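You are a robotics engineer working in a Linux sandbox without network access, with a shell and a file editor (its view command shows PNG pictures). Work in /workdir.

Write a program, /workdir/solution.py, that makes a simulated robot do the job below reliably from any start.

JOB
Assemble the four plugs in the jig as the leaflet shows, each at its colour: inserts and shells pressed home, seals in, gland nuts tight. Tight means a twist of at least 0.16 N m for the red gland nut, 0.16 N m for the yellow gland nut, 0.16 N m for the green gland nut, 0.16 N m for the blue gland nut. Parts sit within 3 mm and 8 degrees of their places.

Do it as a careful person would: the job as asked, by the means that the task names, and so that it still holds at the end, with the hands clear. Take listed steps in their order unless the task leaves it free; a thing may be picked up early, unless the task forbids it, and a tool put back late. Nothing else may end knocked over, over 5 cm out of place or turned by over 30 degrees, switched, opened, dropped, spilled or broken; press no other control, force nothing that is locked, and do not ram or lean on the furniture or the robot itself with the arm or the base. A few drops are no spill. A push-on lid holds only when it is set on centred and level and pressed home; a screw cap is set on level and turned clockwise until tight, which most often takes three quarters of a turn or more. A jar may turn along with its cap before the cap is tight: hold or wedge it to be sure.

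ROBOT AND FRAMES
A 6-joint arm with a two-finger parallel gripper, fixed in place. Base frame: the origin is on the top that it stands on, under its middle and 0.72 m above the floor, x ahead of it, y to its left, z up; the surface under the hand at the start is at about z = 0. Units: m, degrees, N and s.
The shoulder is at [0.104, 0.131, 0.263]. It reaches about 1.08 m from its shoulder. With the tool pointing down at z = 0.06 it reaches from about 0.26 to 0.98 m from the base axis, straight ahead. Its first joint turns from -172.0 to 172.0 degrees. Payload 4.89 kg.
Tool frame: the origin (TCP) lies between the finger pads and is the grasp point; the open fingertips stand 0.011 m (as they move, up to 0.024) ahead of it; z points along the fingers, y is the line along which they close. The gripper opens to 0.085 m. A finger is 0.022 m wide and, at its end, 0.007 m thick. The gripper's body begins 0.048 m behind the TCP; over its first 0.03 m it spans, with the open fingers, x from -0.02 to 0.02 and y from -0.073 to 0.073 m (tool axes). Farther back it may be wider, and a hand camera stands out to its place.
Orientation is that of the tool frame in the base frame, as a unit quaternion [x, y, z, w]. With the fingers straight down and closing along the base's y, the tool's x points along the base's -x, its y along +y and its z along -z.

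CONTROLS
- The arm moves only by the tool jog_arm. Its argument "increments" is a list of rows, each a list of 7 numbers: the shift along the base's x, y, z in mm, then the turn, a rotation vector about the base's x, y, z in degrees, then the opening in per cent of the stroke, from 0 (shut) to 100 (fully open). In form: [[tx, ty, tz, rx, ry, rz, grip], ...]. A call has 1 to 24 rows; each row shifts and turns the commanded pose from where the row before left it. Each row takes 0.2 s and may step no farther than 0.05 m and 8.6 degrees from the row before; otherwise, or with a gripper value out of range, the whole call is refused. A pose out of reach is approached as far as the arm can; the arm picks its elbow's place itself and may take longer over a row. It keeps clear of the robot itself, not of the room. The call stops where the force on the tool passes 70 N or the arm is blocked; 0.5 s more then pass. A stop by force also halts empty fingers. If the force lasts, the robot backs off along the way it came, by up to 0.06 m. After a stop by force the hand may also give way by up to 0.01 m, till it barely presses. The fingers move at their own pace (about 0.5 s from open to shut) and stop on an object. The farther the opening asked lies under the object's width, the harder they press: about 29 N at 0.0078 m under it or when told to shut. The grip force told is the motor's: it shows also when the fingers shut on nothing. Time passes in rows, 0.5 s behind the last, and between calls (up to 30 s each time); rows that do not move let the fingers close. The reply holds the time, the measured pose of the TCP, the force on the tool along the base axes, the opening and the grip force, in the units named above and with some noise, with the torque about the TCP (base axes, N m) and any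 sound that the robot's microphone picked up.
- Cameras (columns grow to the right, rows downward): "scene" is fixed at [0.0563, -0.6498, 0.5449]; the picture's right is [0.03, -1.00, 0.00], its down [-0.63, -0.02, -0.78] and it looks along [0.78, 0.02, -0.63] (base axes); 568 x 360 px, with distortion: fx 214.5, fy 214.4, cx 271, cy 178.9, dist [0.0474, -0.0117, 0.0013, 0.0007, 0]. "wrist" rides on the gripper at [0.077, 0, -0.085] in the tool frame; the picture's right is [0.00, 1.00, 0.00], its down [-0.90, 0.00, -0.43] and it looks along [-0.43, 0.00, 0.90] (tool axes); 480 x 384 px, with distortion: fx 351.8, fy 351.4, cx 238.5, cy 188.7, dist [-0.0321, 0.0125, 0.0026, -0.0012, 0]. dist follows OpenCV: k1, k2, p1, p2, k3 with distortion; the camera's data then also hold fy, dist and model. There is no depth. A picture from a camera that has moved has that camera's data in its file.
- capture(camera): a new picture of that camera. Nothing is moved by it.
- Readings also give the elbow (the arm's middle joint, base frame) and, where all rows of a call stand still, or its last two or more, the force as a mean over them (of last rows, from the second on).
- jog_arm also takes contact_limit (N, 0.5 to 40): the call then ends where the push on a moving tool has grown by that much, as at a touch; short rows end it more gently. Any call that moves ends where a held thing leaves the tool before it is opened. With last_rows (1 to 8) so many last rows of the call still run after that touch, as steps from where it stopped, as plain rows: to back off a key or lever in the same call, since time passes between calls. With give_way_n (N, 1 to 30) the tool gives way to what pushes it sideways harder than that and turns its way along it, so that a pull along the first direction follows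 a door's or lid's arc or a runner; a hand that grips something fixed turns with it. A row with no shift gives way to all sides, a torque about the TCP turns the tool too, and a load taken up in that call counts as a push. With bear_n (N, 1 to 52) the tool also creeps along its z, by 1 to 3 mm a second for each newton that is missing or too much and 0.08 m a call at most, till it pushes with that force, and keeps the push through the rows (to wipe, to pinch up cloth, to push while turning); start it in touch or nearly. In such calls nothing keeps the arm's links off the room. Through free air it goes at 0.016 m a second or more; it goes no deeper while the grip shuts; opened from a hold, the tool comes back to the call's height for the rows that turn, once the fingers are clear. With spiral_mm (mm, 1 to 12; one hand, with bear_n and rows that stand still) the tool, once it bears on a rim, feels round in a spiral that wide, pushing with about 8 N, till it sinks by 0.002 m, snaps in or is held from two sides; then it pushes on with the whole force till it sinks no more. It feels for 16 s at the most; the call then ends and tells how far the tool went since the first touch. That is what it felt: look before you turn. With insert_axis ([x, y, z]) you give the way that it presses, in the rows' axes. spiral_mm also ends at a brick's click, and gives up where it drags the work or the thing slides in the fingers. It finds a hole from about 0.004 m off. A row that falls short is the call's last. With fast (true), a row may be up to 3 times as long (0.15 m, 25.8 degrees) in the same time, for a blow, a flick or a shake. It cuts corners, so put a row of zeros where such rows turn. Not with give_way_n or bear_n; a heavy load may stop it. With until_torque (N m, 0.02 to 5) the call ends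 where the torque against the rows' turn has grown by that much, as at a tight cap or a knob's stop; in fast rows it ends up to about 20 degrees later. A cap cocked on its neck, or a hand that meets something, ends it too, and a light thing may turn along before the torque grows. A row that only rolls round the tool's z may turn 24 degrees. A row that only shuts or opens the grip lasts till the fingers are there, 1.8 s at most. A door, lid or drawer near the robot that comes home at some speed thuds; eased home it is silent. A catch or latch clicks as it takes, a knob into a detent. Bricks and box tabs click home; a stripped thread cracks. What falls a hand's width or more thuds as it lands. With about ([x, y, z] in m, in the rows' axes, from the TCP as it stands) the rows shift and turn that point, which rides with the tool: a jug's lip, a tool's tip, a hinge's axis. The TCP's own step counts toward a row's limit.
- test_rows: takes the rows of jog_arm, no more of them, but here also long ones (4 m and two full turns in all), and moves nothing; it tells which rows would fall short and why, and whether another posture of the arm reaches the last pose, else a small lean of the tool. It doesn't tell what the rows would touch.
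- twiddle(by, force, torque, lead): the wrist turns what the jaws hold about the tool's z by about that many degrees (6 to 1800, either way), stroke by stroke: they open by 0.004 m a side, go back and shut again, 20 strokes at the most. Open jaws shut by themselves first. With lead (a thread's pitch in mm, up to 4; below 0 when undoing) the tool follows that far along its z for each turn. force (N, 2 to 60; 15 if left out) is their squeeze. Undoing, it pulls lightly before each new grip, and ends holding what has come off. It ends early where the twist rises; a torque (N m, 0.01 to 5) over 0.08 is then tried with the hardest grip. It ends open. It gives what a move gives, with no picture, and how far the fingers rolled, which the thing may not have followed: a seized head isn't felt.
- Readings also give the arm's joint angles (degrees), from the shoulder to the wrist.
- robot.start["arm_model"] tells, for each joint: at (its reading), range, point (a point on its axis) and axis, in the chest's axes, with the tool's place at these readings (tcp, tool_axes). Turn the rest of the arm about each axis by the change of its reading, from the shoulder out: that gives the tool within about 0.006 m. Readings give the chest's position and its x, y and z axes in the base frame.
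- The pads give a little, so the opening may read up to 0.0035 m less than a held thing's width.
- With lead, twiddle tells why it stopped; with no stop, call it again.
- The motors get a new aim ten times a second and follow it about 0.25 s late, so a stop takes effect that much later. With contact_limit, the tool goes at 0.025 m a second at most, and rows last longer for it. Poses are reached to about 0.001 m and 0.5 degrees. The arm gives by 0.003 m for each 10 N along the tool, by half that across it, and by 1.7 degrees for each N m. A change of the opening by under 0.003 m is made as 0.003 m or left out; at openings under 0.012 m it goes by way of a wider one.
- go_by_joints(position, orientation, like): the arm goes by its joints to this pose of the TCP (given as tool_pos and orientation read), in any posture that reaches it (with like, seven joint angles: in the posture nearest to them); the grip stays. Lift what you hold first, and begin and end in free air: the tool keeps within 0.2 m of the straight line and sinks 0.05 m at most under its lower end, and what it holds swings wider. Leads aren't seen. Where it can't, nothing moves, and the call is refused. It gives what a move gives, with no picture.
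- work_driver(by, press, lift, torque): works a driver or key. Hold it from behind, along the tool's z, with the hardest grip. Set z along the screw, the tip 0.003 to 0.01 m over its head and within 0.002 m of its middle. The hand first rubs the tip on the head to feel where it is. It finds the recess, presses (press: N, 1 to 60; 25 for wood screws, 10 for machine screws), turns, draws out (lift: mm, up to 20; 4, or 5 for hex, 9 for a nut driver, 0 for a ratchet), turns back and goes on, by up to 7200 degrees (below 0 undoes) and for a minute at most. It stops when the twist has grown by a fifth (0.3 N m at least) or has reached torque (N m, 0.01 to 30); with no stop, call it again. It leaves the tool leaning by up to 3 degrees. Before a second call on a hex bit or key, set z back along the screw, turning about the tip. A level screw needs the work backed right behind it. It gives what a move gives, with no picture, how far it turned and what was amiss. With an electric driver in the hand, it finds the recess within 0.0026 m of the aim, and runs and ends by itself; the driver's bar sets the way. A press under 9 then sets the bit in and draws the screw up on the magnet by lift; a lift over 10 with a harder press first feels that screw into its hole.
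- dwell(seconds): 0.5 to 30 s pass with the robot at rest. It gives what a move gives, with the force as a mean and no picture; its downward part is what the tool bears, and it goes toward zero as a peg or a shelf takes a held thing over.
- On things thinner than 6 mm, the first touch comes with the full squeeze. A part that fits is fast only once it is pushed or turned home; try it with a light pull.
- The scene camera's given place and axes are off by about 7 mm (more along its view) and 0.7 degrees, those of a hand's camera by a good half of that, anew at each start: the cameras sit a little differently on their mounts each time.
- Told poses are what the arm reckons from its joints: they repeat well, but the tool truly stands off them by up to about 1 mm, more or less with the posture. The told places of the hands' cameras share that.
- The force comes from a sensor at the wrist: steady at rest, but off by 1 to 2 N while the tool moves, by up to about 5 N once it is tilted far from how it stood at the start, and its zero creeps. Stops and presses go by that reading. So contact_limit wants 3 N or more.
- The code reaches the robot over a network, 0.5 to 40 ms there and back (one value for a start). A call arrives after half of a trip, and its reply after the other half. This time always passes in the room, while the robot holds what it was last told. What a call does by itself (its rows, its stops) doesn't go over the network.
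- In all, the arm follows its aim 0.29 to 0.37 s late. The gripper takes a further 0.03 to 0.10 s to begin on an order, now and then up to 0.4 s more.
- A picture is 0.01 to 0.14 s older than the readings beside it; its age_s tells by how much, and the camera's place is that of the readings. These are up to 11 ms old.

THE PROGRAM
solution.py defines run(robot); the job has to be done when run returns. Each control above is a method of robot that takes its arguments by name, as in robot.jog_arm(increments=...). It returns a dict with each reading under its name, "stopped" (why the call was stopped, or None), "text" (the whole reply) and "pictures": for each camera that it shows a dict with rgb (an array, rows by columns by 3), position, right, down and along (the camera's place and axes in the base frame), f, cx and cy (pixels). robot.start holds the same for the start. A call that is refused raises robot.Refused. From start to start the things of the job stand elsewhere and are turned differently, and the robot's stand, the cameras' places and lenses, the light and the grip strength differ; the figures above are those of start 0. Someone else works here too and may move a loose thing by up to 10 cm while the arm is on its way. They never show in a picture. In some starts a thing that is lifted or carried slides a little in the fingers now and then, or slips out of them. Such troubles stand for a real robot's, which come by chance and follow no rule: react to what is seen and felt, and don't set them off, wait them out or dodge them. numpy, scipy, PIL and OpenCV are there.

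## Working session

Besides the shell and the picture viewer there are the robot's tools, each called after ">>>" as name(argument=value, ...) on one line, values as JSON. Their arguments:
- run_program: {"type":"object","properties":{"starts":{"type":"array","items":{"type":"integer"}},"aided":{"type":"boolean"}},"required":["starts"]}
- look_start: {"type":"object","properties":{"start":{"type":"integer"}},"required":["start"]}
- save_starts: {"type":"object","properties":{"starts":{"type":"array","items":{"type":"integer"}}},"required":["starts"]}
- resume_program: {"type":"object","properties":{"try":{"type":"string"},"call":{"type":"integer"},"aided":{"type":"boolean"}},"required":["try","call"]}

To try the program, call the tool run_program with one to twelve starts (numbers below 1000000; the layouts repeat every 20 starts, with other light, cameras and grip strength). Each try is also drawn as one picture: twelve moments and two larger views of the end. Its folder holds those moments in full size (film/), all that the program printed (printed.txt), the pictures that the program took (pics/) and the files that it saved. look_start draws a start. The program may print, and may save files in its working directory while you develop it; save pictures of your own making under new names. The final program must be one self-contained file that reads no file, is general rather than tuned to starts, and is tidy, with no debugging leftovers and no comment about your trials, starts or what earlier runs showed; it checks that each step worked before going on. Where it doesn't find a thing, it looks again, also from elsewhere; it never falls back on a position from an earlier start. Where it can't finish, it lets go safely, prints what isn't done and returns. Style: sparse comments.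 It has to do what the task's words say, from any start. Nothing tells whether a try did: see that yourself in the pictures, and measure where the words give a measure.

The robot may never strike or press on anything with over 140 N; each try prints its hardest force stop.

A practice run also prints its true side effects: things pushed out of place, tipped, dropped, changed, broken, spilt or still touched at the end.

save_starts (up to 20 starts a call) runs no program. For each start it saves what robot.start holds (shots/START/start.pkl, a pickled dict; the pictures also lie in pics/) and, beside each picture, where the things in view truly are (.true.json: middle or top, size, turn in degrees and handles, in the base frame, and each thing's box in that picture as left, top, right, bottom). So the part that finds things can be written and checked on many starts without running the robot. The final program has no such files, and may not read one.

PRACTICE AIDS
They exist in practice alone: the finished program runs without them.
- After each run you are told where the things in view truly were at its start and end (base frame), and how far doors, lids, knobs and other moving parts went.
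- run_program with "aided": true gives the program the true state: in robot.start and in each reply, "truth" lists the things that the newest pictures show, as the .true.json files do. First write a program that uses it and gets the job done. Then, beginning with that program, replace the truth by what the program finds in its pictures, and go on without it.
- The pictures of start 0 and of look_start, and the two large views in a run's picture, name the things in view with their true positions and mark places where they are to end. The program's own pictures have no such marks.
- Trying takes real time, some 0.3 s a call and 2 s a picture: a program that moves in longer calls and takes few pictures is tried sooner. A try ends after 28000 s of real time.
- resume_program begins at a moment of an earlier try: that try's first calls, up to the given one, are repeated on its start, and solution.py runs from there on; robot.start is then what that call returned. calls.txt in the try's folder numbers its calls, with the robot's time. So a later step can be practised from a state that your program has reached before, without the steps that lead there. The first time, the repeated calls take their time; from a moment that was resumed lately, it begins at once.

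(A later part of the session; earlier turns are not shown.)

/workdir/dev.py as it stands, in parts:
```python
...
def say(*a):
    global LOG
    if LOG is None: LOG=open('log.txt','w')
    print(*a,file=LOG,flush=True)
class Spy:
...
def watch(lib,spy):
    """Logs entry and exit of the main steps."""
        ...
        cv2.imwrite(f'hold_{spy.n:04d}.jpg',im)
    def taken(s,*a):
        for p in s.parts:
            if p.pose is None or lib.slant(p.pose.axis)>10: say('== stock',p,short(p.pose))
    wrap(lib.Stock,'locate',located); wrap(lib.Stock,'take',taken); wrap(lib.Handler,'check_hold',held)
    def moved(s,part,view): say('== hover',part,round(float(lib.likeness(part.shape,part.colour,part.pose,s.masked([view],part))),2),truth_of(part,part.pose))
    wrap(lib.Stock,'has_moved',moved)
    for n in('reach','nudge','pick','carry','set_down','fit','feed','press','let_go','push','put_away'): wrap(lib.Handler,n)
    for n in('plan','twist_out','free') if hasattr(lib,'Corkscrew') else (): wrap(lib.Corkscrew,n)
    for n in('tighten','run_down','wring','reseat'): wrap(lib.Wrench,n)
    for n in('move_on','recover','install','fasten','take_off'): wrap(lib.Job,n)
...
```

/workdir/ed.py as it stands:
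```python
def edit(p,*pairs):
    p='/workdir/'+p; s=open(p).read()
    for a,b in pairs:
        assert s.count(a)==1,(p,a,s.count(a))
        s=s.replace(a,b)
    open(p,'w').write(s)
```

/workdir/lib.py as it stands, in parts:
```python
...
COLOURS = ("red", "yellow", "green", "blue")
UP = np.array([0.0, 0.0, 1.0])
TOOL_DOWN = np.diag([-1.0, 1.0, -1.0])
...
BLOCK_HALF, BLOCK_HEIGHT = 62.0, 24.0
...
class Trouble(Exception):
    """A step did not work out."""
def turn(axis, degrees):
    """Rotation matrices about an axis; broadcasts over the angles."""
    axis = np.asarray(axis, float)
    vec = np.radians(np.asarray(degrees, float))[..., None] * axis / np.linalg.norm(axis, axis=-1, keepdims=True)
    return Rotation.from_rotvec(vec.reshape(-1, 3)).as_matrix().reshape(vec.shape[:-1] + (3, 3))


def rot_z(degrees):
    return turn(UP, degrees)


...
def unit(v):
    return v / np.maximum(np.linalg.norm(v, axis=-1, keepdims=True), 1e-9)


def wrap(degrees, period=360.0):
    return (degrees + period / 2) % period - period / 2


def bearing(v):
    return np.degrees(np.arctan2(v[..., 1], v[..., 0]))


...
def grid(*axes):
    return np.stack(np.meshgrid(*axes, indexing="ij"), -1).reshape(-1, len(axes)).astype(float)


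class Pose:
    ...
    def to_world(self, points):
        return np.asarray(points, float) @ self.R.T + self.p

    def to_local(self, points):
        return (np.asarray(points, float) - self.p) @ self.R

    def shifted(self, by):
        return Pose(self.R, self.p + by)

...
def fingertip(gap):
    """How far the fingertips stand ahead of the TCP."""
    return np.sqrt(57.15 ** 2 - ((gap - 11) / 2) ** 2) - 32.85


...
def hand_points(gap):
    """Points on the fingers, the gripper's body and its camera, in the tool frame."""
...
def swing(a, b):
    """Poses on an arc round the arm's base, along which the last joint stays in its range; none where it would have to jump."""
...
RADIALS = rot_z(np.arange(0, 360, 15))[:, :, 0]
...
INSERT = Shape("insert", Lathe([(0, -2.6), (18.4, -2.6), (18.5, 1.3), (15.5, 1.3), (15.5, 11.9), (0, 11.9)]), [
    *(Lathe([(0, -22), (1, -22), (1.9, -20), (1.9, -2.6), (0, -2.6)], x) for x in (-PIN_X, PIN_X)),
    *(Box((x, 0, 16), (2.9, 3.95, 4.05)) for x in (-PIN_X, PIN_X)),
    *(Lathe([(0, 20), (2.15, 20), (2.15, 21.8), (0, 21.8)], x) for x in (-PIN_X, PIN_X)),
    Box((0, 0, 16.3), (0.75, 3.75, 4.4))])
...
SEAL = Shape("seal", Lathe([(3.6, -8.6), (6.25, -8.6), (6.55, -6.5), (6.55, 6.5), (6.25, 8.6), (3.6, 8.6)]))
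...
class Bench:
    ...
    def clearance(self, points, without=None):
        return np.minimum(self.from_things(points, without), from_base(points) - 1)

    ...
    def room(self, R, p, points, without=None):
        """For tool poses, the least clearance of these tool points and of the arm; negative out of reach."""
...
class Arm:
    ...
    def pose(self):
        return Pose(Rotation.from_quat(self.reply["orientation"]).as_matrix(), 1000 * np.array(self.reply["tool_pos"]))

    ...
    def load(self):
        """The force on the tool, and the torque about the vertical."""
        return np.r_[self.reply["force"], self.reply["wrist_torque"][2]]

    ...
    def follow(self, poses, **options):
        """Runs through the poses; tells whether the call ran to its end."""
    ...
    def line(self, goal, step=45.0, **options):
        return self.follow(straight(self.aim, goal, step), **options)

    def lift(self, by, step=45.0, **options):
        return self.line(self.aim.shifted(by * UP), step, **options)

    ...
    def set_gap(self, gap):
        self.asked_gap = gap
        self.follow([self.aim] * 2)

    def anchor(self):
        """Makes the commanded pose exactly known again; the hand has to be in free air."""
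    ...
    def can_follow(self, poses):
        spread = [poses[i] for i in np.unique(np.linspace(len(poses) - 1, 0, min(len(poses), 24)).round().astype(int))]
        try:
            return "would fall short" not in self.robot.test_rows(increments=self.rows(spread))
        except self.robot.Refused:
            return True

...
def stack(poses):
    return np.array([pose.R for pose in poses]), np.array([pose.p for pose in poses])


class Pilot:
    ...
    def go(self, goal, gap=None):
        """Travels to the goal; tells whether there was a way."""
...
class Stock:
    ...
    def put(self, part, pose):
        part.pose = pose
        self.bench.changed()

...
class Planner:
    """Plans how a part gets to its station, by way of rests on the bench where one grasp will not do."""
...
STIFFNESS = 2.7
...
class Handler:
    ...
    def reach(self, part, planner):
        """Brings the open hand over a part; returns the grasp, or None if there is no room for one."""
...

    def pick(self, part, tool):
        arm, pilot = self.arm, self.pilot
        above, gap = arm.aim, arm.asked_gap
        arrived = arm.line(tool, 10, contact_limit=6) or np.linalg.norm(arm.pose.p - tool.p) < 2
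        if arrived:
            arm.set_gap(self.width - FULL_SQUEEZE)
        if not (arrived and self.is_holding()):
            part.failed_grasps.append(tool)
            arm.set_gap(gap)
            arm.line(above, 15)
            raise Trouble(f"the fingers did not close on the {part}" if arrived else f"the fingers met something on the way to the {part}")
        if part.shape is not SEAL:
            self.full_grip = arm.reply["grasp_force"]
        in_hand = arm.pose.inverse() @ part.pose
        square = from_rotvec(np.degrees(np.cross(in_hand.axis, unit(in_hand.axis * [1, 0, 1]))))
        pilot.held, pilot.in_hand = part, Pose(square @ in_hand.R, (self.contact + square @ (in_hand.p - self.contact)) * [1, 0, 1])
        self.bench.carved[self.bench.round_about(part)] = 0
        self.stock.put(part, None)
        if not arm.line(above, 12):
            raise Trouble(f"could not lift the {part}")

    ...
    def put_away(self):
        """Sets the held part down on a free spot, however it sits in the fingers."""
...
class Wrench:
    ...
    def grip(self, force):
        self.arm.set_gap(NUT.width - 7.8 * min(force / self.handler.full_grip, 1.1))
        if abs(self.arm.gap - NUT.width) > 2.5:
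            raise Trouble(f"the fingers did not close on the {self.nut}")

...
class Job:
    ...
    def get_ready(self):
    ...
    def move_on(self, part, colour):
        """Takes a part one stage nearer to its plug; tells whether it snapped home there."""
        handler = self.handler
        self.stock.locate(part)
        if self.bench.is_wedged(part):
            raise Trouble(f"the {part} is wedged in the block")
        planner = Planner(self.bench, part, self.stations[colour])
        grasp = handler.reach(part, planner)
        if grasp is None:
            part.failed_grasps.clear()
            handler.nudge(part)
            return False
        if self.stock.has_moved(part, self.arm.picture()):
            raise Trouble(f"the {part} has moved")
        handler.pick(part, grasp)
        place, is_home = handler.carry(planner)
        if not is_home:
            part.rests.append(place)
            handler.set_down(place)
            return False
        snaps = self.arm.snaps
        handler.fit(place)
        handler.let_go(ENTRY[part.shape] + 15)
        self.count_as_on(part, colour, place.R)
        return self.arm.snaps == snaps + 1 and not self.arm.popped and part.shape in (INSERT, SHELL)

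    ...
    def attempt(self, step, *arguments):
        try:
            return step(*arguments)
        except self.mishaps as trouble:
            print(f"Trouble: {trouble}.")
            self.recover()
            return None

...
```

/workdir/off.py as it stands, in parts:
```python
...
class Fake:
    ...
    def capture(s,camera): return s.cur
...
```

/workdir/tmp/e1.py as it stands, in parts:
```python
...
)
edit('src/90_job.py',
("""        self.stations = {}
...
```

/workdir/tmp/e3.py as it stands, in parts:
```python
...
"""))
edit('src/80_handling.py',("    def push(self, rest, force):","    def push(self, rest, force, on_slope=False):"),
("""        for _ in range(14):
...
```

```bash
cd /workdir && rm -rf tmp/src_v4 && cp -r src tmp/src_v4 && cat ed.py && cat > src/85_wedged.py <<'EOF'


# ---------------------------------------------------------------- freeing a wedged insert

ROCK, FULCRUM, FLANGE_GAP = 22.0, 26.0, 44.0
LOOSE = 0.3


class Lever:
    """Works an insert off the block's wall. Rocking on one fingertip holds the block down and draws the pins up bit by bit."""

    def __init__(self, handler, insert):
        self.handler, self.arm, self.bench, self.insert = handler, handler.arm, handler.bench, insert
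        across = unit(insert.pose.R[:, 0] * [1, 1, 0])
        self.inward, self.along = (way * np.sign(way @ (self.bench.block.p - insert.centre)) for way in (across, np.cross(UP, across)))
        self.hinge = np.cross(UP, self.along)

    def rocked(self, pose, pivot, degrees):
        return [Pose(R @ pose.R, pivot + R @ (pose.p - pivot)) for R in turn(self.hinge, np.linspace(0, degrees, 12)[1:])]

    def lifting(self, level):
        return self.rocked(level, level.p - fingertip(INSERT.width) * UP + FULCRUM * self.along, ROCK)

    def stance(self, shift):
        """The upright tool astride the insert once the block is shifted by so much; None if it has no room to rock."""
        p = self.insert.centre * [1, 1, 0] + 3 * self.inward + shift + (BLOCK_HEIGHT + fingertip(INSERT.width)) * UP
        for camera_side in (0, 180):
            level = Pose(rot_z(bearing(self.inward) + camera_side) @ TOOL_DOWN, p)
            poses = [level] + self.lifting(level)[::5]
            R, places = stack(poses)
            if (self.bench.room(R, places + 6 * UP, hand_points(FLANGE_GAP), self.insert).min() > 1
                    and self.arm.can_follow(swing(self.arm.aim, level.shifted(35 * UP))[::3] + poses)):
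                return level
        return None

    def shift_cost(self, shift):
        block = self.bench.block
        points = block.to_world(grid(*2 * [np.linspace(-BLOCK_HALF, BLOCK_HALF, 13)], [0])) + shift
        new_ground = points[np.abs(block.to_local(points)).max(1) > BLOCK_HALF + 4]
        return np.linalg.norm(shift) + 20 * (self.bench.clearance(new_ground, self.insert) < 1).any()

    def make_room(self):
        """Draws the block by the insert as little as will do."""
        arm, handler, bench, insert = self.arm, self.handler, self.bench, self.insert
        shifts = sorted(np.concatenate([RADIALS * length for length in (10, 20, 27, 33)]), key=self.shift_cost)
        shift = next((shift for shift in shifts if self.stance(shift)), None)
        grasp = None if shift is None else handler.reach(insert, Planner(bench, insert, bench.jig))
        if grasp is None:
            raise Trouble(f"there is no room to free the {insert}")
        above, gap = arm.aim, arm.asked_gap
        handler.grip(insert, grasp)
        start = arm.pose.p
        arm.line(arm.aim.shifted(shift + 3 * unit(shift) + 0.5 * UP), 8, contact_limit=8)
        moved = (arm.pose.p - start) * [1, 1, 0]
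        bench.block = bench.block.shifted(moved)
        handler.stock.put(insert, insert.pose.shifted(moved))
        arm.set_gap(gap)
        arm.line(above.shifted(moved), 15)

    def stroke(self, level, rest):
        """One rock to and fro; tells whether the insert has come loose, and then keeps hold of it."""
        arm = self.arm
        arm.line(level.shifted(4 * UP), 3)
        arm.anchor()
        arm.line(level.shifted(UP), 1)
        arm.set_gap(INSERT.width - 15)
        if arm.gap < INSERT.width - 9:
            raise Trouble(f"the {self.insert} is no longer between the fingers")
        arm.line(level.shifted(-UP), 0.3)
        arm.line(level.shifted(-15 / STIFFNESS * UP), 1)
        if arm.follow(self.lifting(arm.aim)) and abs((arm.reply["wrist_torque"] - rest) @ self.hinge) < LOOSE and arm.gap > 33:
            return True
        arm.lift(1.5)
        arm.follow(self.rocked(arm.aim, level.p + (3 - fingertip(INSERT.width)) * UP, -ROCK))
        arm.set_gap(FLANGE_GAP)
        return False

    def free(self):
        """Takes the insert one stage nearer to lying loose on the bench."""
        arm, handler, insert = self.arm, self.handler, self.insert
        level = self.stance(np.zeros(3))
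        if level is None or not handler.pilot.go(level.shifted(35 * UP), FLANGE_GAP):
            self.make_room()
            return
        rest = np.array(arm.reply["wrist_torque"])
        if not arm.lift(-33, 10, contact_limit=5) or arm.lift(-7, 0.4, contact_limit=3):
            raise Trouble(f"the fingers did not come down beside the {insert}")
        level = level.shifted((arm.pose.p[2] - fingertip(arm.gap) + fingertip(INSERT.width) - level.p[2]) * UP)
        if not any(self.stroke(level, rest) for _ in range(16)):
            raise Trouble(f"the {insert} does not come off the block")
        handler.pilot.held, handler.pilot.in_hand, handler.width = insert, Pose(arm.aim.R.T @ insert.pose.R, 3 * UP), arm.gap
        handler.stock.put(insert, None)
        arm.lift(50, 4)
        handler.put_away()
EOF
python - <<'EOF'
from ed import edit
edit('src/80_handling.py','''    def pick(self, part, tool):
        arm, pilot = self.arm, self.pilot
        above, gap = arm.aim, arm.asked_gap
''','''    def grip(self, part, tool):
        arm = self.arm
        above, gap = arm.aim, arm.asked_gap
''')
edit('src/80_handling.py','''on the way to the {part}")
        if part.shape is not SEAL:
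''','''on the way to the {part}")

    def pick(self, part, tool):
        arm, pilot, above = self.arm, self.pilot, self.arm.aim
        self.grip(part, tool)
        if part.shape is not SEAL:
''')
edit('src/90_job.py','''            raise Trouble(f"the {part} is wedged in the block")
''','''            if part.tries < 3:
                raise Trouble(f"the {part} is wedged in the block, so the others go first")
            Lever(handler, part).free()
            return False
''')
edit('dev.py',"""    for n in('plan','twist_out','free') if hasattr(lib,'Corkscrew') else (): wrap(lib.Corkscrew,n)""","""    def lev(s,*a):
        r=spy.capture(camera='wrist'); T={t['name']:t for t in r.get('truth') or []}; t=T.get('yellow pin insert'); b=T.get('slotted block')
        say('== TRUTH',t and (np.array(t['centre'])*1000,t['yaw'],t['tilt']),'block',b and (np.array(b.get('centre',b.get('top',[0,0,0])))*1000,b['yaw']))
    for n in('make_room','stroke','free') if hasattr(lib,'Lever') else (): wrap(lib.Lever,n,lev)""")
EOF
./build.sh && python -c "import lib" && cat > tmp/exp064.py <<'EOF'
import sys; sys.path.insert(0,'/workdir')
import lib
from lib import *
from dev import *
def run(robot):
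    t0=time.time(); spy=Spy(robot); watch(lib,spy)
    lib.print=lambda *a:(say('PRINT',*a),print(*a))
    def assemble(self):
        self.get_ready()
        for colour in list(np.repeat(COLOURS, 2)) * 4:
            if self.done[colour] == 0: self.attempt(self.install, INSERT, colour)
        self.arm.lift(60, 10, contact_limit=12)
    lib.Job.assemble=assemble
    try: lib.run(spy)
    except Exception: say(traceback.format_exc()); print(traceback.format_exc()[-600:])
    print('real',round(time.time()-t0),'calls',spy.n)
EOF
cp tmp/exp064.py solution.py
```

```text
def edit(p,*pairs):
    p='/workdir/'+p; s=open(p).read()
    for a,b in pairs:
        assert s.count(a)==1,(p,a,s.count(a))
        s=s.replace(a,b)
    open(p,'w').write(s)
Traceback (most recent call last):
  File "<stdin>", line 2, in <module>
  File "/workdir/ed.py", line 3, in edit
    for a,b in pairs:
        ^^^
ValueError: too many values to unpack (expected 2)
```

```bash
cd /workdir && python - <<'EOF'
from ed import edit
edit('src/80_handling.py',('''    def pick(self, part, tool):
        arm, pilot = self.arm, self.pilot
        above, gap = arm.aim, arm.asked_gap
''','''    def grip(self, part, tool):
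        arm = self.arm
        above, gap = arm.aim, arm.asked_gap
'''),('''on the way to the {part}")
        if part.shape is not SEAL:
''','''on the way to the {part}")

    def pick(self, part, tool):
        arm, pilot, above = self.arm, self.pilot, self.arm.aim
        self.grip(part, tool)
        if part.shape is not SEAL:
'''))
edit('src/90_job.py',('''            raise Trouble(f"the {part} is wedged in the block")
''','''            if part.tries < 3:
                raise Trouble(f"the {part} is wedged in the block, so the others go first")
            Lever(handler, part).free()
            return False
'''))
edit('dev.py',("""    for n in('plan','twist_out','free') if hasattr(lib,'Corkscrew') else (): wrap(lib.Corkscrew,n)""","""    def lev(s,*a):
        r=spy.capture(camera='wrist'); T={t['name']:t for t in r.get('truth') or []}; t=T.get('yellow pin insert'); b=T.get('slotted block')
        say('== TRUTH',t and (np.array(t['centre'])*1000,t['yaw'],t['tilt']),'block',b and (np.array(b.get('centre',b.get('top',[0,0,0])))*1000,b['yaw']))
    for n in('make_room','stroke','free') if hasattr(lib,'Lever') else (): wrap(lib.Lever,n,lev)"""))
EOF
./build.sh && python -c "import lib" && diff <(cat tmp/src_v4/*.py) lib.py | head -40
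```

```text
1460,1461c1460,1461
<     def pick(self, part, tool):
<         arm, pilot = self.arm, self.pilot
---
>     def grip(self, part, tool):
>         arm = self.arm
1470a1471,1474
> 
>     def pick(self, part, tool):
>         arm, pilot, above = self.arm, self.pilot, self.arm.aim
>         self.grip(part, tool)
1748a1753,1846
> # ---------------------------------------------------------------- freeing a wedged insert
> 
> ROCK, FULCRUM, FLANGE_GAP = 22.0, 26.0, 44.0
> LOOSE = 0.3
> 
> 
> class Lever:
>     """Works an insert off the block's wall. Rocking on one fingertip holds the block down and draws the pins up bit by bit."""
> 
>     def __init__(self, handler, insert):
>         self.handler, self.arm, self.bench, self.insert = handler, handler.arm, handler.bench, insert
>         across = unit(insert.pose.R[:, 0] * [1, 1, 0])
>         self.inward, self.along = (way * np.sign(way @ (self.bench.block.p - insert.centre)) for way in (across, np.cross(UP, across)))
>         self.hinge = np.cross(UP, self.along)
> 
>     def rocked(self, pose, pivot, degrees):
>         return [Pose(R @ pose.R, pivot + R @ (pose.p - pivot)) for R in turn(self.hinge, np.linspace(0, degrees, 12)[1:])]
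> 
>     def lifting(self, level):
>         return self.rocked(level, level.p - fingertip(INSERT.width) * UP + FULCRUM * self.along, ROCK)
> 
>     def stance(self, shift):
>         """The upright tool astride the insert once the block is shifted by so much; None if it has no room to rock."""
>         p = self.insert.centre * [1, 1, 0] + 3 * self.inward + shift + (BLOCK_HEIGHT + fingertip(INSERT.width)) * UP
>         for camera_side in (0, 180):
>             level = Pose(rot_z(bearing(self.inward) + camera_side) @ TOOL_DOWN, p)
>             poses = [level] + self.lifting(level)[::5]
>             R, places = stack(poses)
```

>>> run_program(starts=[12,32,52,72], aided=true)

```text
start 12: the program ran to its end; ended at 1760 s after 1602 calls; force stops 10, the hardest at 70 N; side effects: none; picture: runs/064_start12/film.png
truly, at the start (base frame, m): cord seal middle [0.311, -0.774, 0.009], turned -173.0 degrees; cord seal middle [0.385, -0.721, 0.009], turned -152.0 degrees; cord seal middle [0.422, -0.782, 0.009], turned -56.0 degrees; cord seal middle [0.292, -0.982, 0.009], turned 34.0 degrees; red pin insert middle [0.274, -0.223, 0.027], turned -89.0 degrees; red plug shell middle [0.16, -0.811, 0.022], turned -54.0 degrees; red gland nut middle [0.318, -0.357, 0.011], turned -61.0 degrees; yellow pin insert middle [0.208, -0.202, 0.028], turned 94.0 degrees; yellow plug shell middle [0.254, -0.93, 0.022], turned -116.0 degrees; yellow gland nut middle [0.405, -0.425, 0.011], turned -88.0 degrees; green pin insert middle [0.274, -0.289, 0.027], turned -89.0 degrees; green plug shell middle [0.163, -0.714, 0.022], turned -36.0 degrees; green gland nut middle [0.416, -0.338, 0.011], turned -100.0 degrees; blue pin insert middle [0.229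, -0.37, 0.022], turned 47.0 degrees; blue plug shell middle [0.335, -0.825, 0.022], turned -85.0 degrees; blue gland nut middle [0.508, -0.293, 0.011], turned 88.0 degrees
truly, at the end (base frame, m): cord seal middle [0.311, -0.774, 0.009], turned -173.0 degrees; cord seal middle [0.385, -0.721, 0.009], turned -152.0 degrees; cord seal middle [0.422, -0.782, 0.009], turned -56.0 degrees; cord seal middle [0.292, -0.982, 0.009], turned 34.0 degrees; red pin insert middle [0.26, -0.459, 0.029], turned -90.0 degrees; red plug shell middle [0.16, -0.811, 0.022], turned -54.0 degrees; yellow pin insert middle [0.299, -0.542, 0.053], turned 109.0 degrees; yellow plug shell middle [0.254, -0.93, 0.022], turned -116.0 degrees; yellow gland nut middle [0.405, -0.425, 0.011], turned -88.0 degrees; green pin insert middle [0.26, -0.607, 0.029], turned -89.0 degrees; green plug shell middle [0.163, -0.714, 0.022], turned -36.0 degrees; blue pin insert middle [0.26, -0.681, 0.029], turned 90.0 degrees; blue plug shell middle [0.335, -0.825, 0.022], turned -85.0 degrees; slotted block middle [0.345, -0.582, 0.028], turned -70.0 degrees; plug leaflet middle [0.557, -0.553, 0.133], turned -92.0 degrees
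Trouble: the yellow insert is wedged in the block, so the others go first.
Trouble: the yellow insert is wedged in the block, so the others go first.
Trouble: could not bring the yellow insert to its plug.
Trouble: the arm was stopped on its way: stopped in row 6: the held thing left the tool; the commanded pose is now the measured one.
Trouble: the yellow insert does not go in.
Trouble: the fingers met something on the way to the yellow insert.
Trouble: the yellow insert does not go in.
Trouble: the fingers met something on the way to the yellow insert.
red plug: not done: shell, seal, gland nut
yellow plug: not done: insert, shell, seal, gland nut
green plug: not done: shell, seal, gland nut
blue plug: not done: shell, seal, gland nut
real 1930 calls 1602

start 32: the program ran to its end; ended at 452 s after 342 calls; force stops 7, the hardest at 70 N; side effects: none; picture: runs/064_start32/film.png
truly, at the start (base frame, m): cord seal middle [0.311, -0.774, 0.009], turned -173.0 degrees; cord seal middle [0.385, -0.721, 0.009], turned -152.0 degrees; cord seal middle [0.422, -0.782, 0.009], turned -56.0 degrees; cord seal middle [0.292, -0.982, 0.009], turned 34.0 degrees; red pin insert middle [0.274, -0.223, 0.027], turned -89.0 degrees; red plug shell middle [0.16, -0.811, 0.022], turned -54.0 degrees; red gland nut middle [0.318, -0.357, 0.011], turned -61.0 degrees; yellow pin insert middle [0.208, -0.202, 0.028], turned 94.0 degrees; yellow plug shell middle [0.254, -0.93, 0.022], turned -116.0 degrees; yellow gland nut middle [0.405, -0.425, 0.011], turned -88.0 degrees; green pin insert middle [0.274, -0.289, 0.027], turned -89.0 degrees; green plug shell middle [0.163, -0.714, 0.022], turned -36.0 degrees; green gland nut middle [0.416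, -0.338, 0.011], turned -100.0 degrees; blue pin insert middle [0.229, -0.37, 0.022], turned 47.0 degrees; blue plug shell middle [0.335, -0.825, 0.022], turned -85.0 degrees; blue gland nut middle [0.508, -0.293, 0.011], turned 88.0 degrees
truly, at the end (base frame, m): cord seal middle [0.311, -0.774, 0.009], turned -173.0 degrees; cord seal middle [0.385, -0.721, 0.009], turned -152.0 degrees; cord seal middle [0.422, -0.782, 0.009], turned -56.0 degrees; cord seal middle [0.292, -0.982, 0.009], turned 34.0 degrees; red pin insert middle [0.26, -0.459, 0.029], turned -90.0 degrees; red plug shell middle [0.16, -0.811, 0.022], turned -54.0 degrees; red gland nut middle [0.318, -0.357, 0.011], turned -61.0 degrees; yellow pin insert middle [0.26, -0.533, 0.029], turned 90.0 degrees; yellow plug shell middle [0.254, -0.93, 0.022], turned -116.0 degrees; yellow gland nut middle [0.405, -0.425, 0.011], turned -88.0 degrees; green pin insert middle [0.26, -0.607, 0.029], turned -91.0 degrees; green plug shell middle [0.163, -0.714, 0.022], turned -36.0 degrees; blue pin insert middle [0.26, -0.681, 0.029], turned 90.0 degrees; blue plug shell middle [0.335, -0.825, 0.022], turned -85.0 degrees; plug leaflet middle [0.557, -0.553, 0.133], turned -92.0 degrees
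Trouble: the yellow insert is wedged in the block, so the others go first.
Trouble: the yellow insert is wedged in the block, so the others go first.
red plug: not done: shell, seal, gland nut
yellow plug: not done: shell, seal, gland nut
green plug: not done: shell, seal, gland nut
blue plug: not done: shell, seal, gland nut
real 511 calls 342

start 52: the program ran to its end; ended at 546 s after 423 calls; force stops 8, the hardest at 70 N; side effects: none; picture: runs/064_start52/film.png
truly, at the start (base frame, m): cord seal middle [0.311, -0.774, 0.009], turned -173.0 degrees; cord seal middle [0.385, -0.721, 0.009], turned -152.0 degrees; cord seal middle [0.422, -0.783, 0.009], turned -56.0 degrees; cord seal middle [0.292, -0.982, 0.009], turned 34.0 degrees; red pin insert middle [0.273, -0.223, 0.027], turned -89.0 degrees; red plug shell middle [0.16, -0.811, 0.022], turned -54.0 degrees; red gland nut middle [0.318, -0.357, 0.011], turned -61.0 degrees; yellow pin insert middle [0.208, -0.203, 0.028], turned 94.0 degrees; yellow plug shell middle [0.253, -0.93, 0.022], turned -117.0 degrees; yellow gland nut middle [0.405, -0.425, 0.011], turned -88.0 degrees; green pin insert middle [0.274, -0.289, 0.027], turned -89.0 degrees; green plug shell middle [0.163, -0.714, 0.022], turned -36.0 degrees; green gland nut middle [0.416, -0.338, 0.011], turned -100.0 degrees; blue pin insert middle [0.229, -0.37, 0.022], turned 47.0 degrees; blue plug shell middle [0.335, -0.826, 0.022], turned -85.0 degrees; blue gland nut middle [0.508, -0.293, 0.011], turned 88.0 degrees
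truly, at the end (base frame, m): cord seal middle [0.311, -0.774, 0.009], turned -173.0 degrees; cord seal middle [0.385, -0.721, 0.009], turned -152.0 degrees; cord seal middle [0.422, -0.783, 0.009], turned -56.0 degrees; cord seal middle [0.292, -0.982, 0.009], turned 34.0 degrees; red pin insert middle [0.26, -0.459, 0.029], turned -90.0 degrees; red plug shell middle [0.16, -0.811, 0.022], turned -54.0 degrees; yellow pin insert middle [0.26, -0.533, 0.029], turned 89.0 degrees; yellow plug shell middle [0.253, -0.93, 0.022], turned -117.0 degrees; yellow gland nut middle [0.405, -0.425, 0.011], turned -88.0 degrees; green pin insert middle [0.26, -0.607, 0.029], turned -90.0 degrees; green plug shell middle [0.163, -0.714, 0.022], turned -36.0 degrees; green gland nut middle [0.416, -0.338, 0.011], turned -100.0 degrees; blue pin insert middle [0.26, -0.681, 0.029], turned 90.0 degrees; blue plug shell middle [0.335, -0.826, 0.022], turned -85.0 degrees; blue gland nut middle [0.508, -0.293, 0.011], turned 88.0 degrees; plug leaflet middle [0.557, -0.554, 0.133], turned -92.0 degrees
Trouble: the yellow insert is wedged in the block, so the others go first.
Trouble: the yellow insert is wedged in the block, so the others go first.
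Trouble: could not bring the yellow insert to its plug.
red plug: not done: shell, seal, gland nut
yellow plug: not done: shell, seal, gland nut
green plug: not done: shell, seal, gland nut
blue plug: not done: shell, seal, gland nut
real 564 calls 423

start 72: the program ran to its end; ended at 695 s after 483 calls; force stops 11, the hardest at 70 N; side effects: none; picture: runs/064_start72/film.png
truly, at the start (base frame, m): cord seal middle [0.311, -0.774, 0.009], turned -173.0 degrees; cord seal middle [0.385, -0.721, 0.009], turned -152.0 degrees; cord seal middle [0.422, -0.782, 0.009], turned -56.0 degrees; cord seal middle [0.292, -0.982, 0.009], turned 34.0 degrees; red pin insert middle [0.274, -0.223, 0.027], turned -89.0 degrees; red plug shell middle [0.16, -0.811, 0.022], turned -54.0 degrees; red gland nut middle [0.318, -0.357, 0.011], turned -61.0 degrees; yellow pin insert middle [0.208, -0.202, 0.028], turned 94.0 degrees; yellow plug shell middle [0.254, -0.93, 0.022], turned -116.0 degrees; yellow gland nut middle [0.405, -0.425, 0.011], turned -88.0 degrees; green pin insert middle [0.274, -0.289, 0.027], turned -89.0 degrees; green plug shell middle [0.163, -0.714, 0.022], turned -36.0 degrees; green gland nut middle [0.416, -0.338, 0.011], turned -100.0 degrees; blue pin insert middle [0.229, -0.37, 0.022], turned 47.0 degrees; blue plug shell middle [0.335, -0.825, 0.022], turned -85.0 degrees; blue gland nut middle [0.508, -0.293, 0.011], turned 88.0 degrees
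truly, at the end (base frame, m): cord seal middle [0.311, -0.774, 0.009], turned -173.0 degrees; cord seal middle [0.385, -0.721, 0.009], turned -152.0 degrees; cord seal middle [0.422, -0.782, 0.009], turned -56.0 degrees; cord seal middle [0.292, -0.982, 0.009], turned 34.0 degrees; red pin insert middle [0.26, -0.459, 0.029], turned -90.0 degrees; red plug shell middle [0.16, -0.811, 0.022], turned -54.0 degrees; red gland nut middle [0.318, -0.357, 0.011], turned -61.0 degrees; yellow pin insert middle [0.26, -0.533, 0.029], turned 90.0 degrees; yellow plug shell middle [0.254, -0.93, 0.022], turned -116.0 degrees; yellow gland nut middle [0.405, -0.425, 0.011], turned -88.0 degrees; green pin insert middle [0.26, -0.607, 0.029], turned -91.0 degrees; green plug shell middle [0.163, -0.714, 0.022], turned -36.0 degrees; green gland nut middle [0.416, -0.338, 0.011], turned -100.0 degrees; blue pin insert middle [0.26, -0.681, 0.029], turned 90.0 degrees; blue plug shell middle [0.335, -0.825, 0.022], turned -85.0 degrees; blue gland nut middle [0.508, -0.293, 0.011], turned 88.0 degrees
Trouble: the yellow insert is wedged in the block, so the others go first.
Trouble: the yellow insert is wedged in the block, so the others go first.
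Trouble: the yellow insert is not where it was.
Trouble: could not bring the yellow insert to its plug.
red plug: not done: shell, seal, gland nut
yellow plug: not done: shell, seal, gland nut
green plug: not done: shell, seal, gland nut
blue plug: not done: shell, seal, gland nut
real 704 calls 483
```

```bash
cd /workdir && for s in 12; do echo "=== $s"; awk '/>> free/{f=1} f{print}' runs/064_start$s/log.txt | grep -v capture | sed -e 's/stops so far: [0-9]*, the hardest at 70 N//' -e 's/(the readings are.*//' | cut -c1-220 | head -120; done
```

```text
=== 12
>> free call 186
>> make_room call 186
>> reach yellow insert . call 187
189 t=257 jog 18  [ 207.9 -203.4   85.8] F [0.0, -0.6, 1.3] T [0.02, -0.05, -0.04] gap 42.9 0.0 j6 -20.8 
<< reach <208.0 -203.3 58.0 tilt 160.5 x@124>
191 t=259 jog 3 {'contact_limit': 6} [ 207.9 -203.6   58.6] F [0.2, -1.0, 1.3] T [0.05, -0.03, -0.02] gap 42.9 0.1 j6 -20.8 
192 t=261 jog 2  [ 208.  -203.6   58.8] F [0.3, 0.0, 4.7] T [0.1, -0.06, -0.05] gap 30.8 30.2 j6 -20.8 
193 t=262 jog 5 {'contact_limit': 8} [ 211.3 -207.7   59. ] F [0.7, -1.5, 1.4] T [-0.02, -0.04, -0.02] gap 30.8 30.3 j6 -20.5 stopped in row 2: the force on the tool changed by as much as was asked; the commanded pose no
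194 t=264 jog 2  [ 211.3 -207.7   59. ] F [0.1, -0.7, 1.3] T [0.02, -0.05, -0.03] gap 43.5 0.0 j6 -20.5 
195 t=265 jog 2  [ 211.2 -207.3   85.8] F [0.2, -0.7, 1.1] T [0.04, -0.02, -0.04] gap 43.5 0.3 j6 -20.5 
== TRUTH (array([ 211., -206.,   28.]), 93.0, 0) block None
== TRUTH (array([ 211., -206.,   28.]), 93.0, 0) block None
<< move_on False
>> move_on yellow insert yellow call 197
>> locate yellow insert call 197
199 t=266 jog 2  [ 227.7 -233.3  122.5] F [-0.2, -0.3, 0.4] T [0.02, -0.04, -0.03] gap 85.3 0.1 j6 -18.3 
200 t=267 go_ 0  [ 227.9 -233.5  121.4] F [-0.5, -0.5, 0.6] T [0.05, -0.09, -0.03] gap 85.3 0.1 j6 -18.3 
203 t=272 jog 16  [ 237.8 -209.6  122.6] F [-0.6, -0.2, 0.5] T [0.0, -0.13, -0.05] gap 85.3 0.2 j6 121.0 
== located yellow insert <211.1 -207.0 29.0 tilt 0.4 x@94> err [ 0.1 -1.   1. ] true tilt 0 dyaw 0.8
>> free call 204
>> make_room call 204
>> reach yellow insert . call 205
207 t=279 jog 18  [ 211.1 -208.    86.1] F [0.1, -0.9, 1.5] T [0.06, -0.04, -0.03] gap 42.9 0.0 j6 -20.6 
<< reach <211.2 -207.3 58.5 tilt 160.3 x@124>
209 t=280 jog 3 {'contact_limit': 6} [ 211.  -207.6   59.2] F [-0.8, -1.0, 2.1] T [0.05, -0.18, -0.07] gap 42.9 0.0 j6 -20.6 
210 t=282 jog 2  [ 211.  -207.5   59.3] F [0.1, -1.2, 1.8] T [0.05, -0.08, -0.04] gap 30.8 30.4 j6 -20.5 
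211 t=284 jog 4 {'contact_limit': 8} [ 212.7 -209.6   59.3] F [0.0, -1.4, 1.2] T [0.02, -0.15, -0.05] gap 30.8 30.7 j6 -20.4 stopped in row 2: the force on the tool changed by as much as was asked; the commanded pose now
212 t=285 jog 2  [ 212.6 -209.5   59.2] F [0.2, -0.9, 1.3] T [0.06, -0.03, -0.02] gap 43.2 0.0 j6 -20.4 
213 t=286 jog 2  [ 211.8 -209.2   86.1] F [0.0, -0.9, 0.9] T [0.08, -0.03, -0.06] gap 43.5 0.1 j6 -20.5 
== TRUTH (array([ 212., -208.,   28.]), 93.0, 0) block None
== TRUTH (array([ 212., -208.,   28.]), 93.0, 0) block None
<< move_on False
>> move_on yellow insert yellow call 215
>> locate yellow insert call 215
217 t=288 jog 3  [ 229.3 -235.1  122.4] F [0.0, -0.5, 0.5] T [0.04, -0.01, -0.03] gap 85.3 0.0 j6 -17.8 
218 t=289 go_ 0  [ 229.9 -234.8  121.4] F [0.3, -0.3, 0.5] T [0.01, 0.02, 0.0] gap 85.3 0.1 j6 -17.7 
221 t=293 jog 15  [ 238.7 -204.3  123.2] F [-0.7, -0.6, 0.1] T [0.06, -0.13, -0.05] gap 85.3 0.0 j6 107.2 
== located yellow insert <212.5 -208.8 28.7 tilt 0.8 x@94> err [ 0.5 -0.8  0.7] true tilt 0 dyaw 0.8
>> free call 222
>> make_room call 222
>> reach yellow insert . call 223
225 t=300 jog 16  [ 212.3 -209.1   85.1] F [-0.1, -1.0, 1.2] T [0.07, -0.08, -0.05] gap 43.2 0.1 j6 -20.5 
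<< reach <212.5 -208.8 58.3 tilt 160.8 x@124>
227 t=301 jog 3 {'contact_limit': 6} [ 212.2 -209.1   58.5] F [0.4, -0.6, 1.2] T [0.01, 0.0, -0.02] gap 43.2 0.0 j6 -20.5 
228 t=303 jog 2  [ 212.2 -208.9   58.5] F [0.1, 0.3, 2.2] T [-0.01, -0.04, -0.05] gap 30.8 30.5 j6 -20.4 
229 t=305 jog 4 {'contact_limit': 8} [ 220.5 -214.4   58.4] F [0.7, -0.9, 0.9] T [0.05, -0.06, -0.01] gap 30.8 30.1 j6 -19.3 stopped in row 3: the force on the tool changed by as much as was asked; the commanded pose now
230 t=306 jog 2  [ 220.5 -214.5   58.3] F [0.2, -0.8, 0.7] T [0.08, -0.02, -0.04] gap 43.2 0.0 j6 -19.3 
231 t=307 jog 2  [ 220.7 -214.7   85.3] F [-0.4, -0.3, 0.7] T [0.0, -0.09, -0.04] gap 43.5 0.0 j6 -19.3 
== TRUTH (array([ 220., -214.,   28.]), 93.0, 0) block None
== TRUTH (array([ 220., -214.,   28.]), 93.0, 0) block None
<< move_on False
>> move_on yellow insert yellow call 233
>> locate yellow insert call 233
235 t=309 jog 2  [ 237.4 -240.6  121.1] F [-0.1, -0.6, 1.0] T [0.04, -0.04, -0.03] gap 85.3 0.2 j6 -16.9 
236 t=310 go_ 0  [ 237.4 -240.6  121.1] F [0.0, -0.6, 1.0] T [0.03, -0.02, -0.02] gap 85.3 0.1 j6 -16.9 
239 t=315 jog 15  [ 246.8 -209.6  122.1] F [-0.6, -0.3, -0.1] T [0.02, -0.12, -0.03] gap 85.3 0.0 j6 108.3 
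== located yellow insert <220.4 -214.2 28.7 tilt 1.1 x@95> err [ 0.4 -0.2  0.7] true tilt 0 dyaw 1.6
>> free call 240
>> make_room call 240
>> reach yellow insert . call 241
243 t=320 jog 12  [ 220.  -214.2   85.2] F [0.8, -1.1, 1.0] T [0.09, 0.09, 0.01] gap 42.9 0.1 j6 1.5 
<< reach <220.4 -214.1 58.3 tilt 161.1 x@95>
245 t=322 jog 3 {'contact_limit': 6} [ 220.  -214.3   58.7] F [0.2, -0.8, 1.0] T [0.06, 0.0, 0.0] gap 42.9 0.1 j6 1.5 
246 t=324 jog 2  [ 219.9 -214.3   58.8] F [-0.2, -0.3, 2.0] T [0.04, 0.01, -0.03] gap 30.8 30.6 j6 1.6 
247 t=325 jog 3 {'contact_limit': 8} [ 233.6 -218.1   58.8] F [0.7, -0.9, 0.8] T [-0.04, -0.06, 0.01] gap 30.8 29.9 j6 3.8 stopped in row 3: the force on the tool changed by as much as was asked; the commanded pose now l
248 t=327 jog 2  [ 233.5 -218.1   58.8] F [0.5, -0.9, 0.9] T [0.06, 0.05, 0.0] gap 43.5 0.1 j6 3.7 
249 t=328 jog 2  [ 233.7 -218.7   85.4] F [0.6, -1.2, 1.2] T [0.1, 0.06, 0.0] gap 43.5 0.0 j6 3.8 
== TRUTH (array([ 233., -217.,   28.]), 93.0, 0) block None
== TRUTH (array([ 233., -217.,   28.]), 93.0, 0) block None
<< move_on False
>> move_on yellow insert yellow call 251
>> locate yellow insert call 251
253 t=329 jog 2  [ 235.9 -249.5  122. ] F [0.3, -0.4, 0.8] T [0.02, 0.04, 0.0] gap 85.3 0.0 j6 7.5 
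254 t=330 go_ 0  [ 236.  -249.3  121.1] F [0.2, -0.2, 0.8] T [0.0, 0.01, 0.0] gap 85.3 0.1 j6 7.5 
257 t=334 jog 13  [ 259.9 -220.   122.2] F [-0.7, -0.5, 0.8] T [0.05, -0.19, -0.05] gap 85.3 0.1 j6 123.3 
== located yellow insert <233.5 -217.8 28.5 tilt 0.5 x@94> err [ 0.5 -0.8  0.5] true tilt 0 dyaw 1.2
>> free call 258
>> make_room call 258
>> reach yellow insert . call 259
261 t=341 jog 17  [ 232.8 -216.6   83.8] F [0.1, -0.5, 1.0] T [0.05, -0.03, -0.02] gap 43.2 0.2 j6 -19.1 
<< reach <232.5 -216.3 58.0 tilt 165.5 x@124>
263 t=342 jog 3 {'contact_limit': 6} [ 232.9 -216.3   57.7] F [-0.4, -0.6, 0.7] T [0.05, -0.08, -0.04] gap 43.2 0.1 j6 -19.0 
264 t=344 jog 2  [ 232.9 -216.2   57.8] F [0.1, -1.2, 1.5] T [0.02, -0.07, -0.06] gap 30.8 30.5 j6 -19.0 
265 t=346 jog 2 {'contact_limit': 8} [ 244.9 -213.3   57.8] F [-1.2, 0.8, 2.9] T [-0.01, 0.0, -0.05] gap 30.5 30.2 j6 -16.6 
266 t=347 jog 2  [ 244.9 -213.3   57.7] F [0.0, -0.6, 0.6] T [0.06, -0.02, -0.03] gap 43.2 0.0 j6 -16.6 
267 t=348 jog 2  [ 244.9 -213.    83.7] F [0.1, -0.2, 0.9] T [-0.01, -0.02, -0.01] gap 43.5 0.0 j6 -16.6 
== TRUTH (array([ 246., -214.,   28.]), 93.0, 0) block None
== TRUTH (array([ 246., -214.,   28.]), 93.0, 0) block None
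<< move_on False
!! install could not bring the yellow insert to its plug
PRINT Trouble: could not bring the yellow insert to its plug.
>> recover call 269
270 t=349 jog 2  [ 244.9 -213.    83.7] F [0.0, -0.5, 0.8] T [0.04, -0.04, -0.03] gap 51.3 0.0 j6 -16.6 
271 t=352 jog 5 {'contact_limit': 12} [ 244.9 -213.   132.9] F [0.0, -0.2, 0.7] T [0.0, -0.04, -0.02] gap 51.6 0.1 j6 -16.6 
>> install insert yellow call 271
>> move_on yellow insert yellow call 271
>> locate yellow insert call 271
273 t=354 jog 4  [ 250.7 -220.1  126.2] F [0.0, 0.3, 0.3] T [-0.01, 0.0, 0.0] gap 85.3 0.0 j6 -17.1 
276 t=358 jog 16  [ 255.3 -216.2  125.4] F [0.2, 0.0, 0.4] T [-0.01, -0.01, 0.0] gap 85.3 0.0 j6 114.9 
== located yellow insert <245.9 -214.6 28.6 tilt 0.6 x@93> err [-0.1 -0.6  0.6] true tilt 0 dyaw 0.2
>> free call 277
280 t=364 jog 13  [ 247.  -217.3   81.1] F [0.1, 0.4, 0.1] T [-0.04, 0.01, 0.0] gap 44.3 0.2 j6 9.4 
281 t=366 jog 4 {'contact_limit': 5} [ 247.  -217.    48.7] F [0.2, -0.2, 0.3] T [0.04, 0.01, 0.01] gap 44.3 0.0 j6 9.5 
282 t=368 jog 18 {'contact_limit': 3} [ 246.8 -217.2   45.8] F [0.1, 0.0, 0.9] T [-0.01, -0.02, 0.0] gap 44.8 0.1 j6 9.4 stopped in row 10: the force on the tool changed by as much as was asked; the commanded pose now li
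>> stroke <246.1 -217.6 46.9 tilt 180.0 x@93> . call 282
283 t=369 jog 2  [ 246.9 -217.    50.4] F [0.0, 0.5, 0.3] T [-0.07, -0.03, 0.02] gap 44.8 0.0 j6 9.5 
284 t=370 go_ 0  [ 245.9 -217.4   50.6] F [0.0, 0.1, -0.1] T [0.0, -0.02, 0.01] gap 44.8 0.1 j6 9.2 
285 t=372 jog 3  [ 245.9 -217.7   48.1] F [0.1, 0.0, 0.4] T [0.01, 0.01, 0.0] gap 44.3 0.0 j6 9.2 
286 t=373 jog 2  [ 246.  -218.    48.1] F [-1.9, 5.9, 24.8] T [0.25, 0.03, 0.0] gap 36.7 31.9 j6 9.3 
287 t=375 jog 7  [ 246.2 -217.5   47.7] F [-1.1, 0.9, 0.2] T [0.03, -0.03, 0.02] gap 36.7 30.5 j6 9.0  / stopped in row 7: the force on the tool passed its limit at 70 N 
288 t=376 jog 7  [ 246.2 -218.1   47. ] F [-3.8, 13.8, 51.5] T [0.39, -0.13, 0.18] gap 36.7 31.9 j6 9.3  / stopped in row 1: the force on the tool passed its limit at 70 N 
289 t=376 jog 11  [ 246.  -218.    47.3] F [0.3, 0.1, 0.1] T [0.01, -0.1, 0.09] gap 36.7 31.1 j6 9.2  / stopped in row 1: the force on the tool passed its limit at 70 N 
290 t=377 jog 1  [ 246.  -217.6   47.6] F [0.0, 0.1, 0.6] T [0.01, 0.0, -0.02] gap 36.7 30.8 j6 9.3 
291 t=380 jog 11  [ 245.5 -217.6   48. ] F [0.7, 0.4, 0.4] T [-0.03, 0.19, -0.01] gap 36.7 30.7 j6 7.1 
292 t=382 jog 2  [ 245.5 -217.6   48. ] F [0.4, 0.4, 0.4] T [-0.03, 0.05, 0.01] gap 44.3 0.2 j6 7.1 
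== TRUTH (array([ 246., -213.,   28.]), 93.0, 0) block None
<< stroke False
>> stroke <246.1 -217.6 46.9 tilt 180.0 x@93> . call 293
294 t=383 jog 4  [ 254.4 -217.6   53.9] F [0.2, -0.5, 3.6] T [0.04, -0.28, -0.04] gap 44.3 0.1 j6 27.7 
295 t=384 go_ 0  [ 246.5 -217.4   51. ] F [0.3, 0.2, 0.5] T [-0.02, 0.03, 0.01] gap 44.3 0.1 j6 9.1 
```

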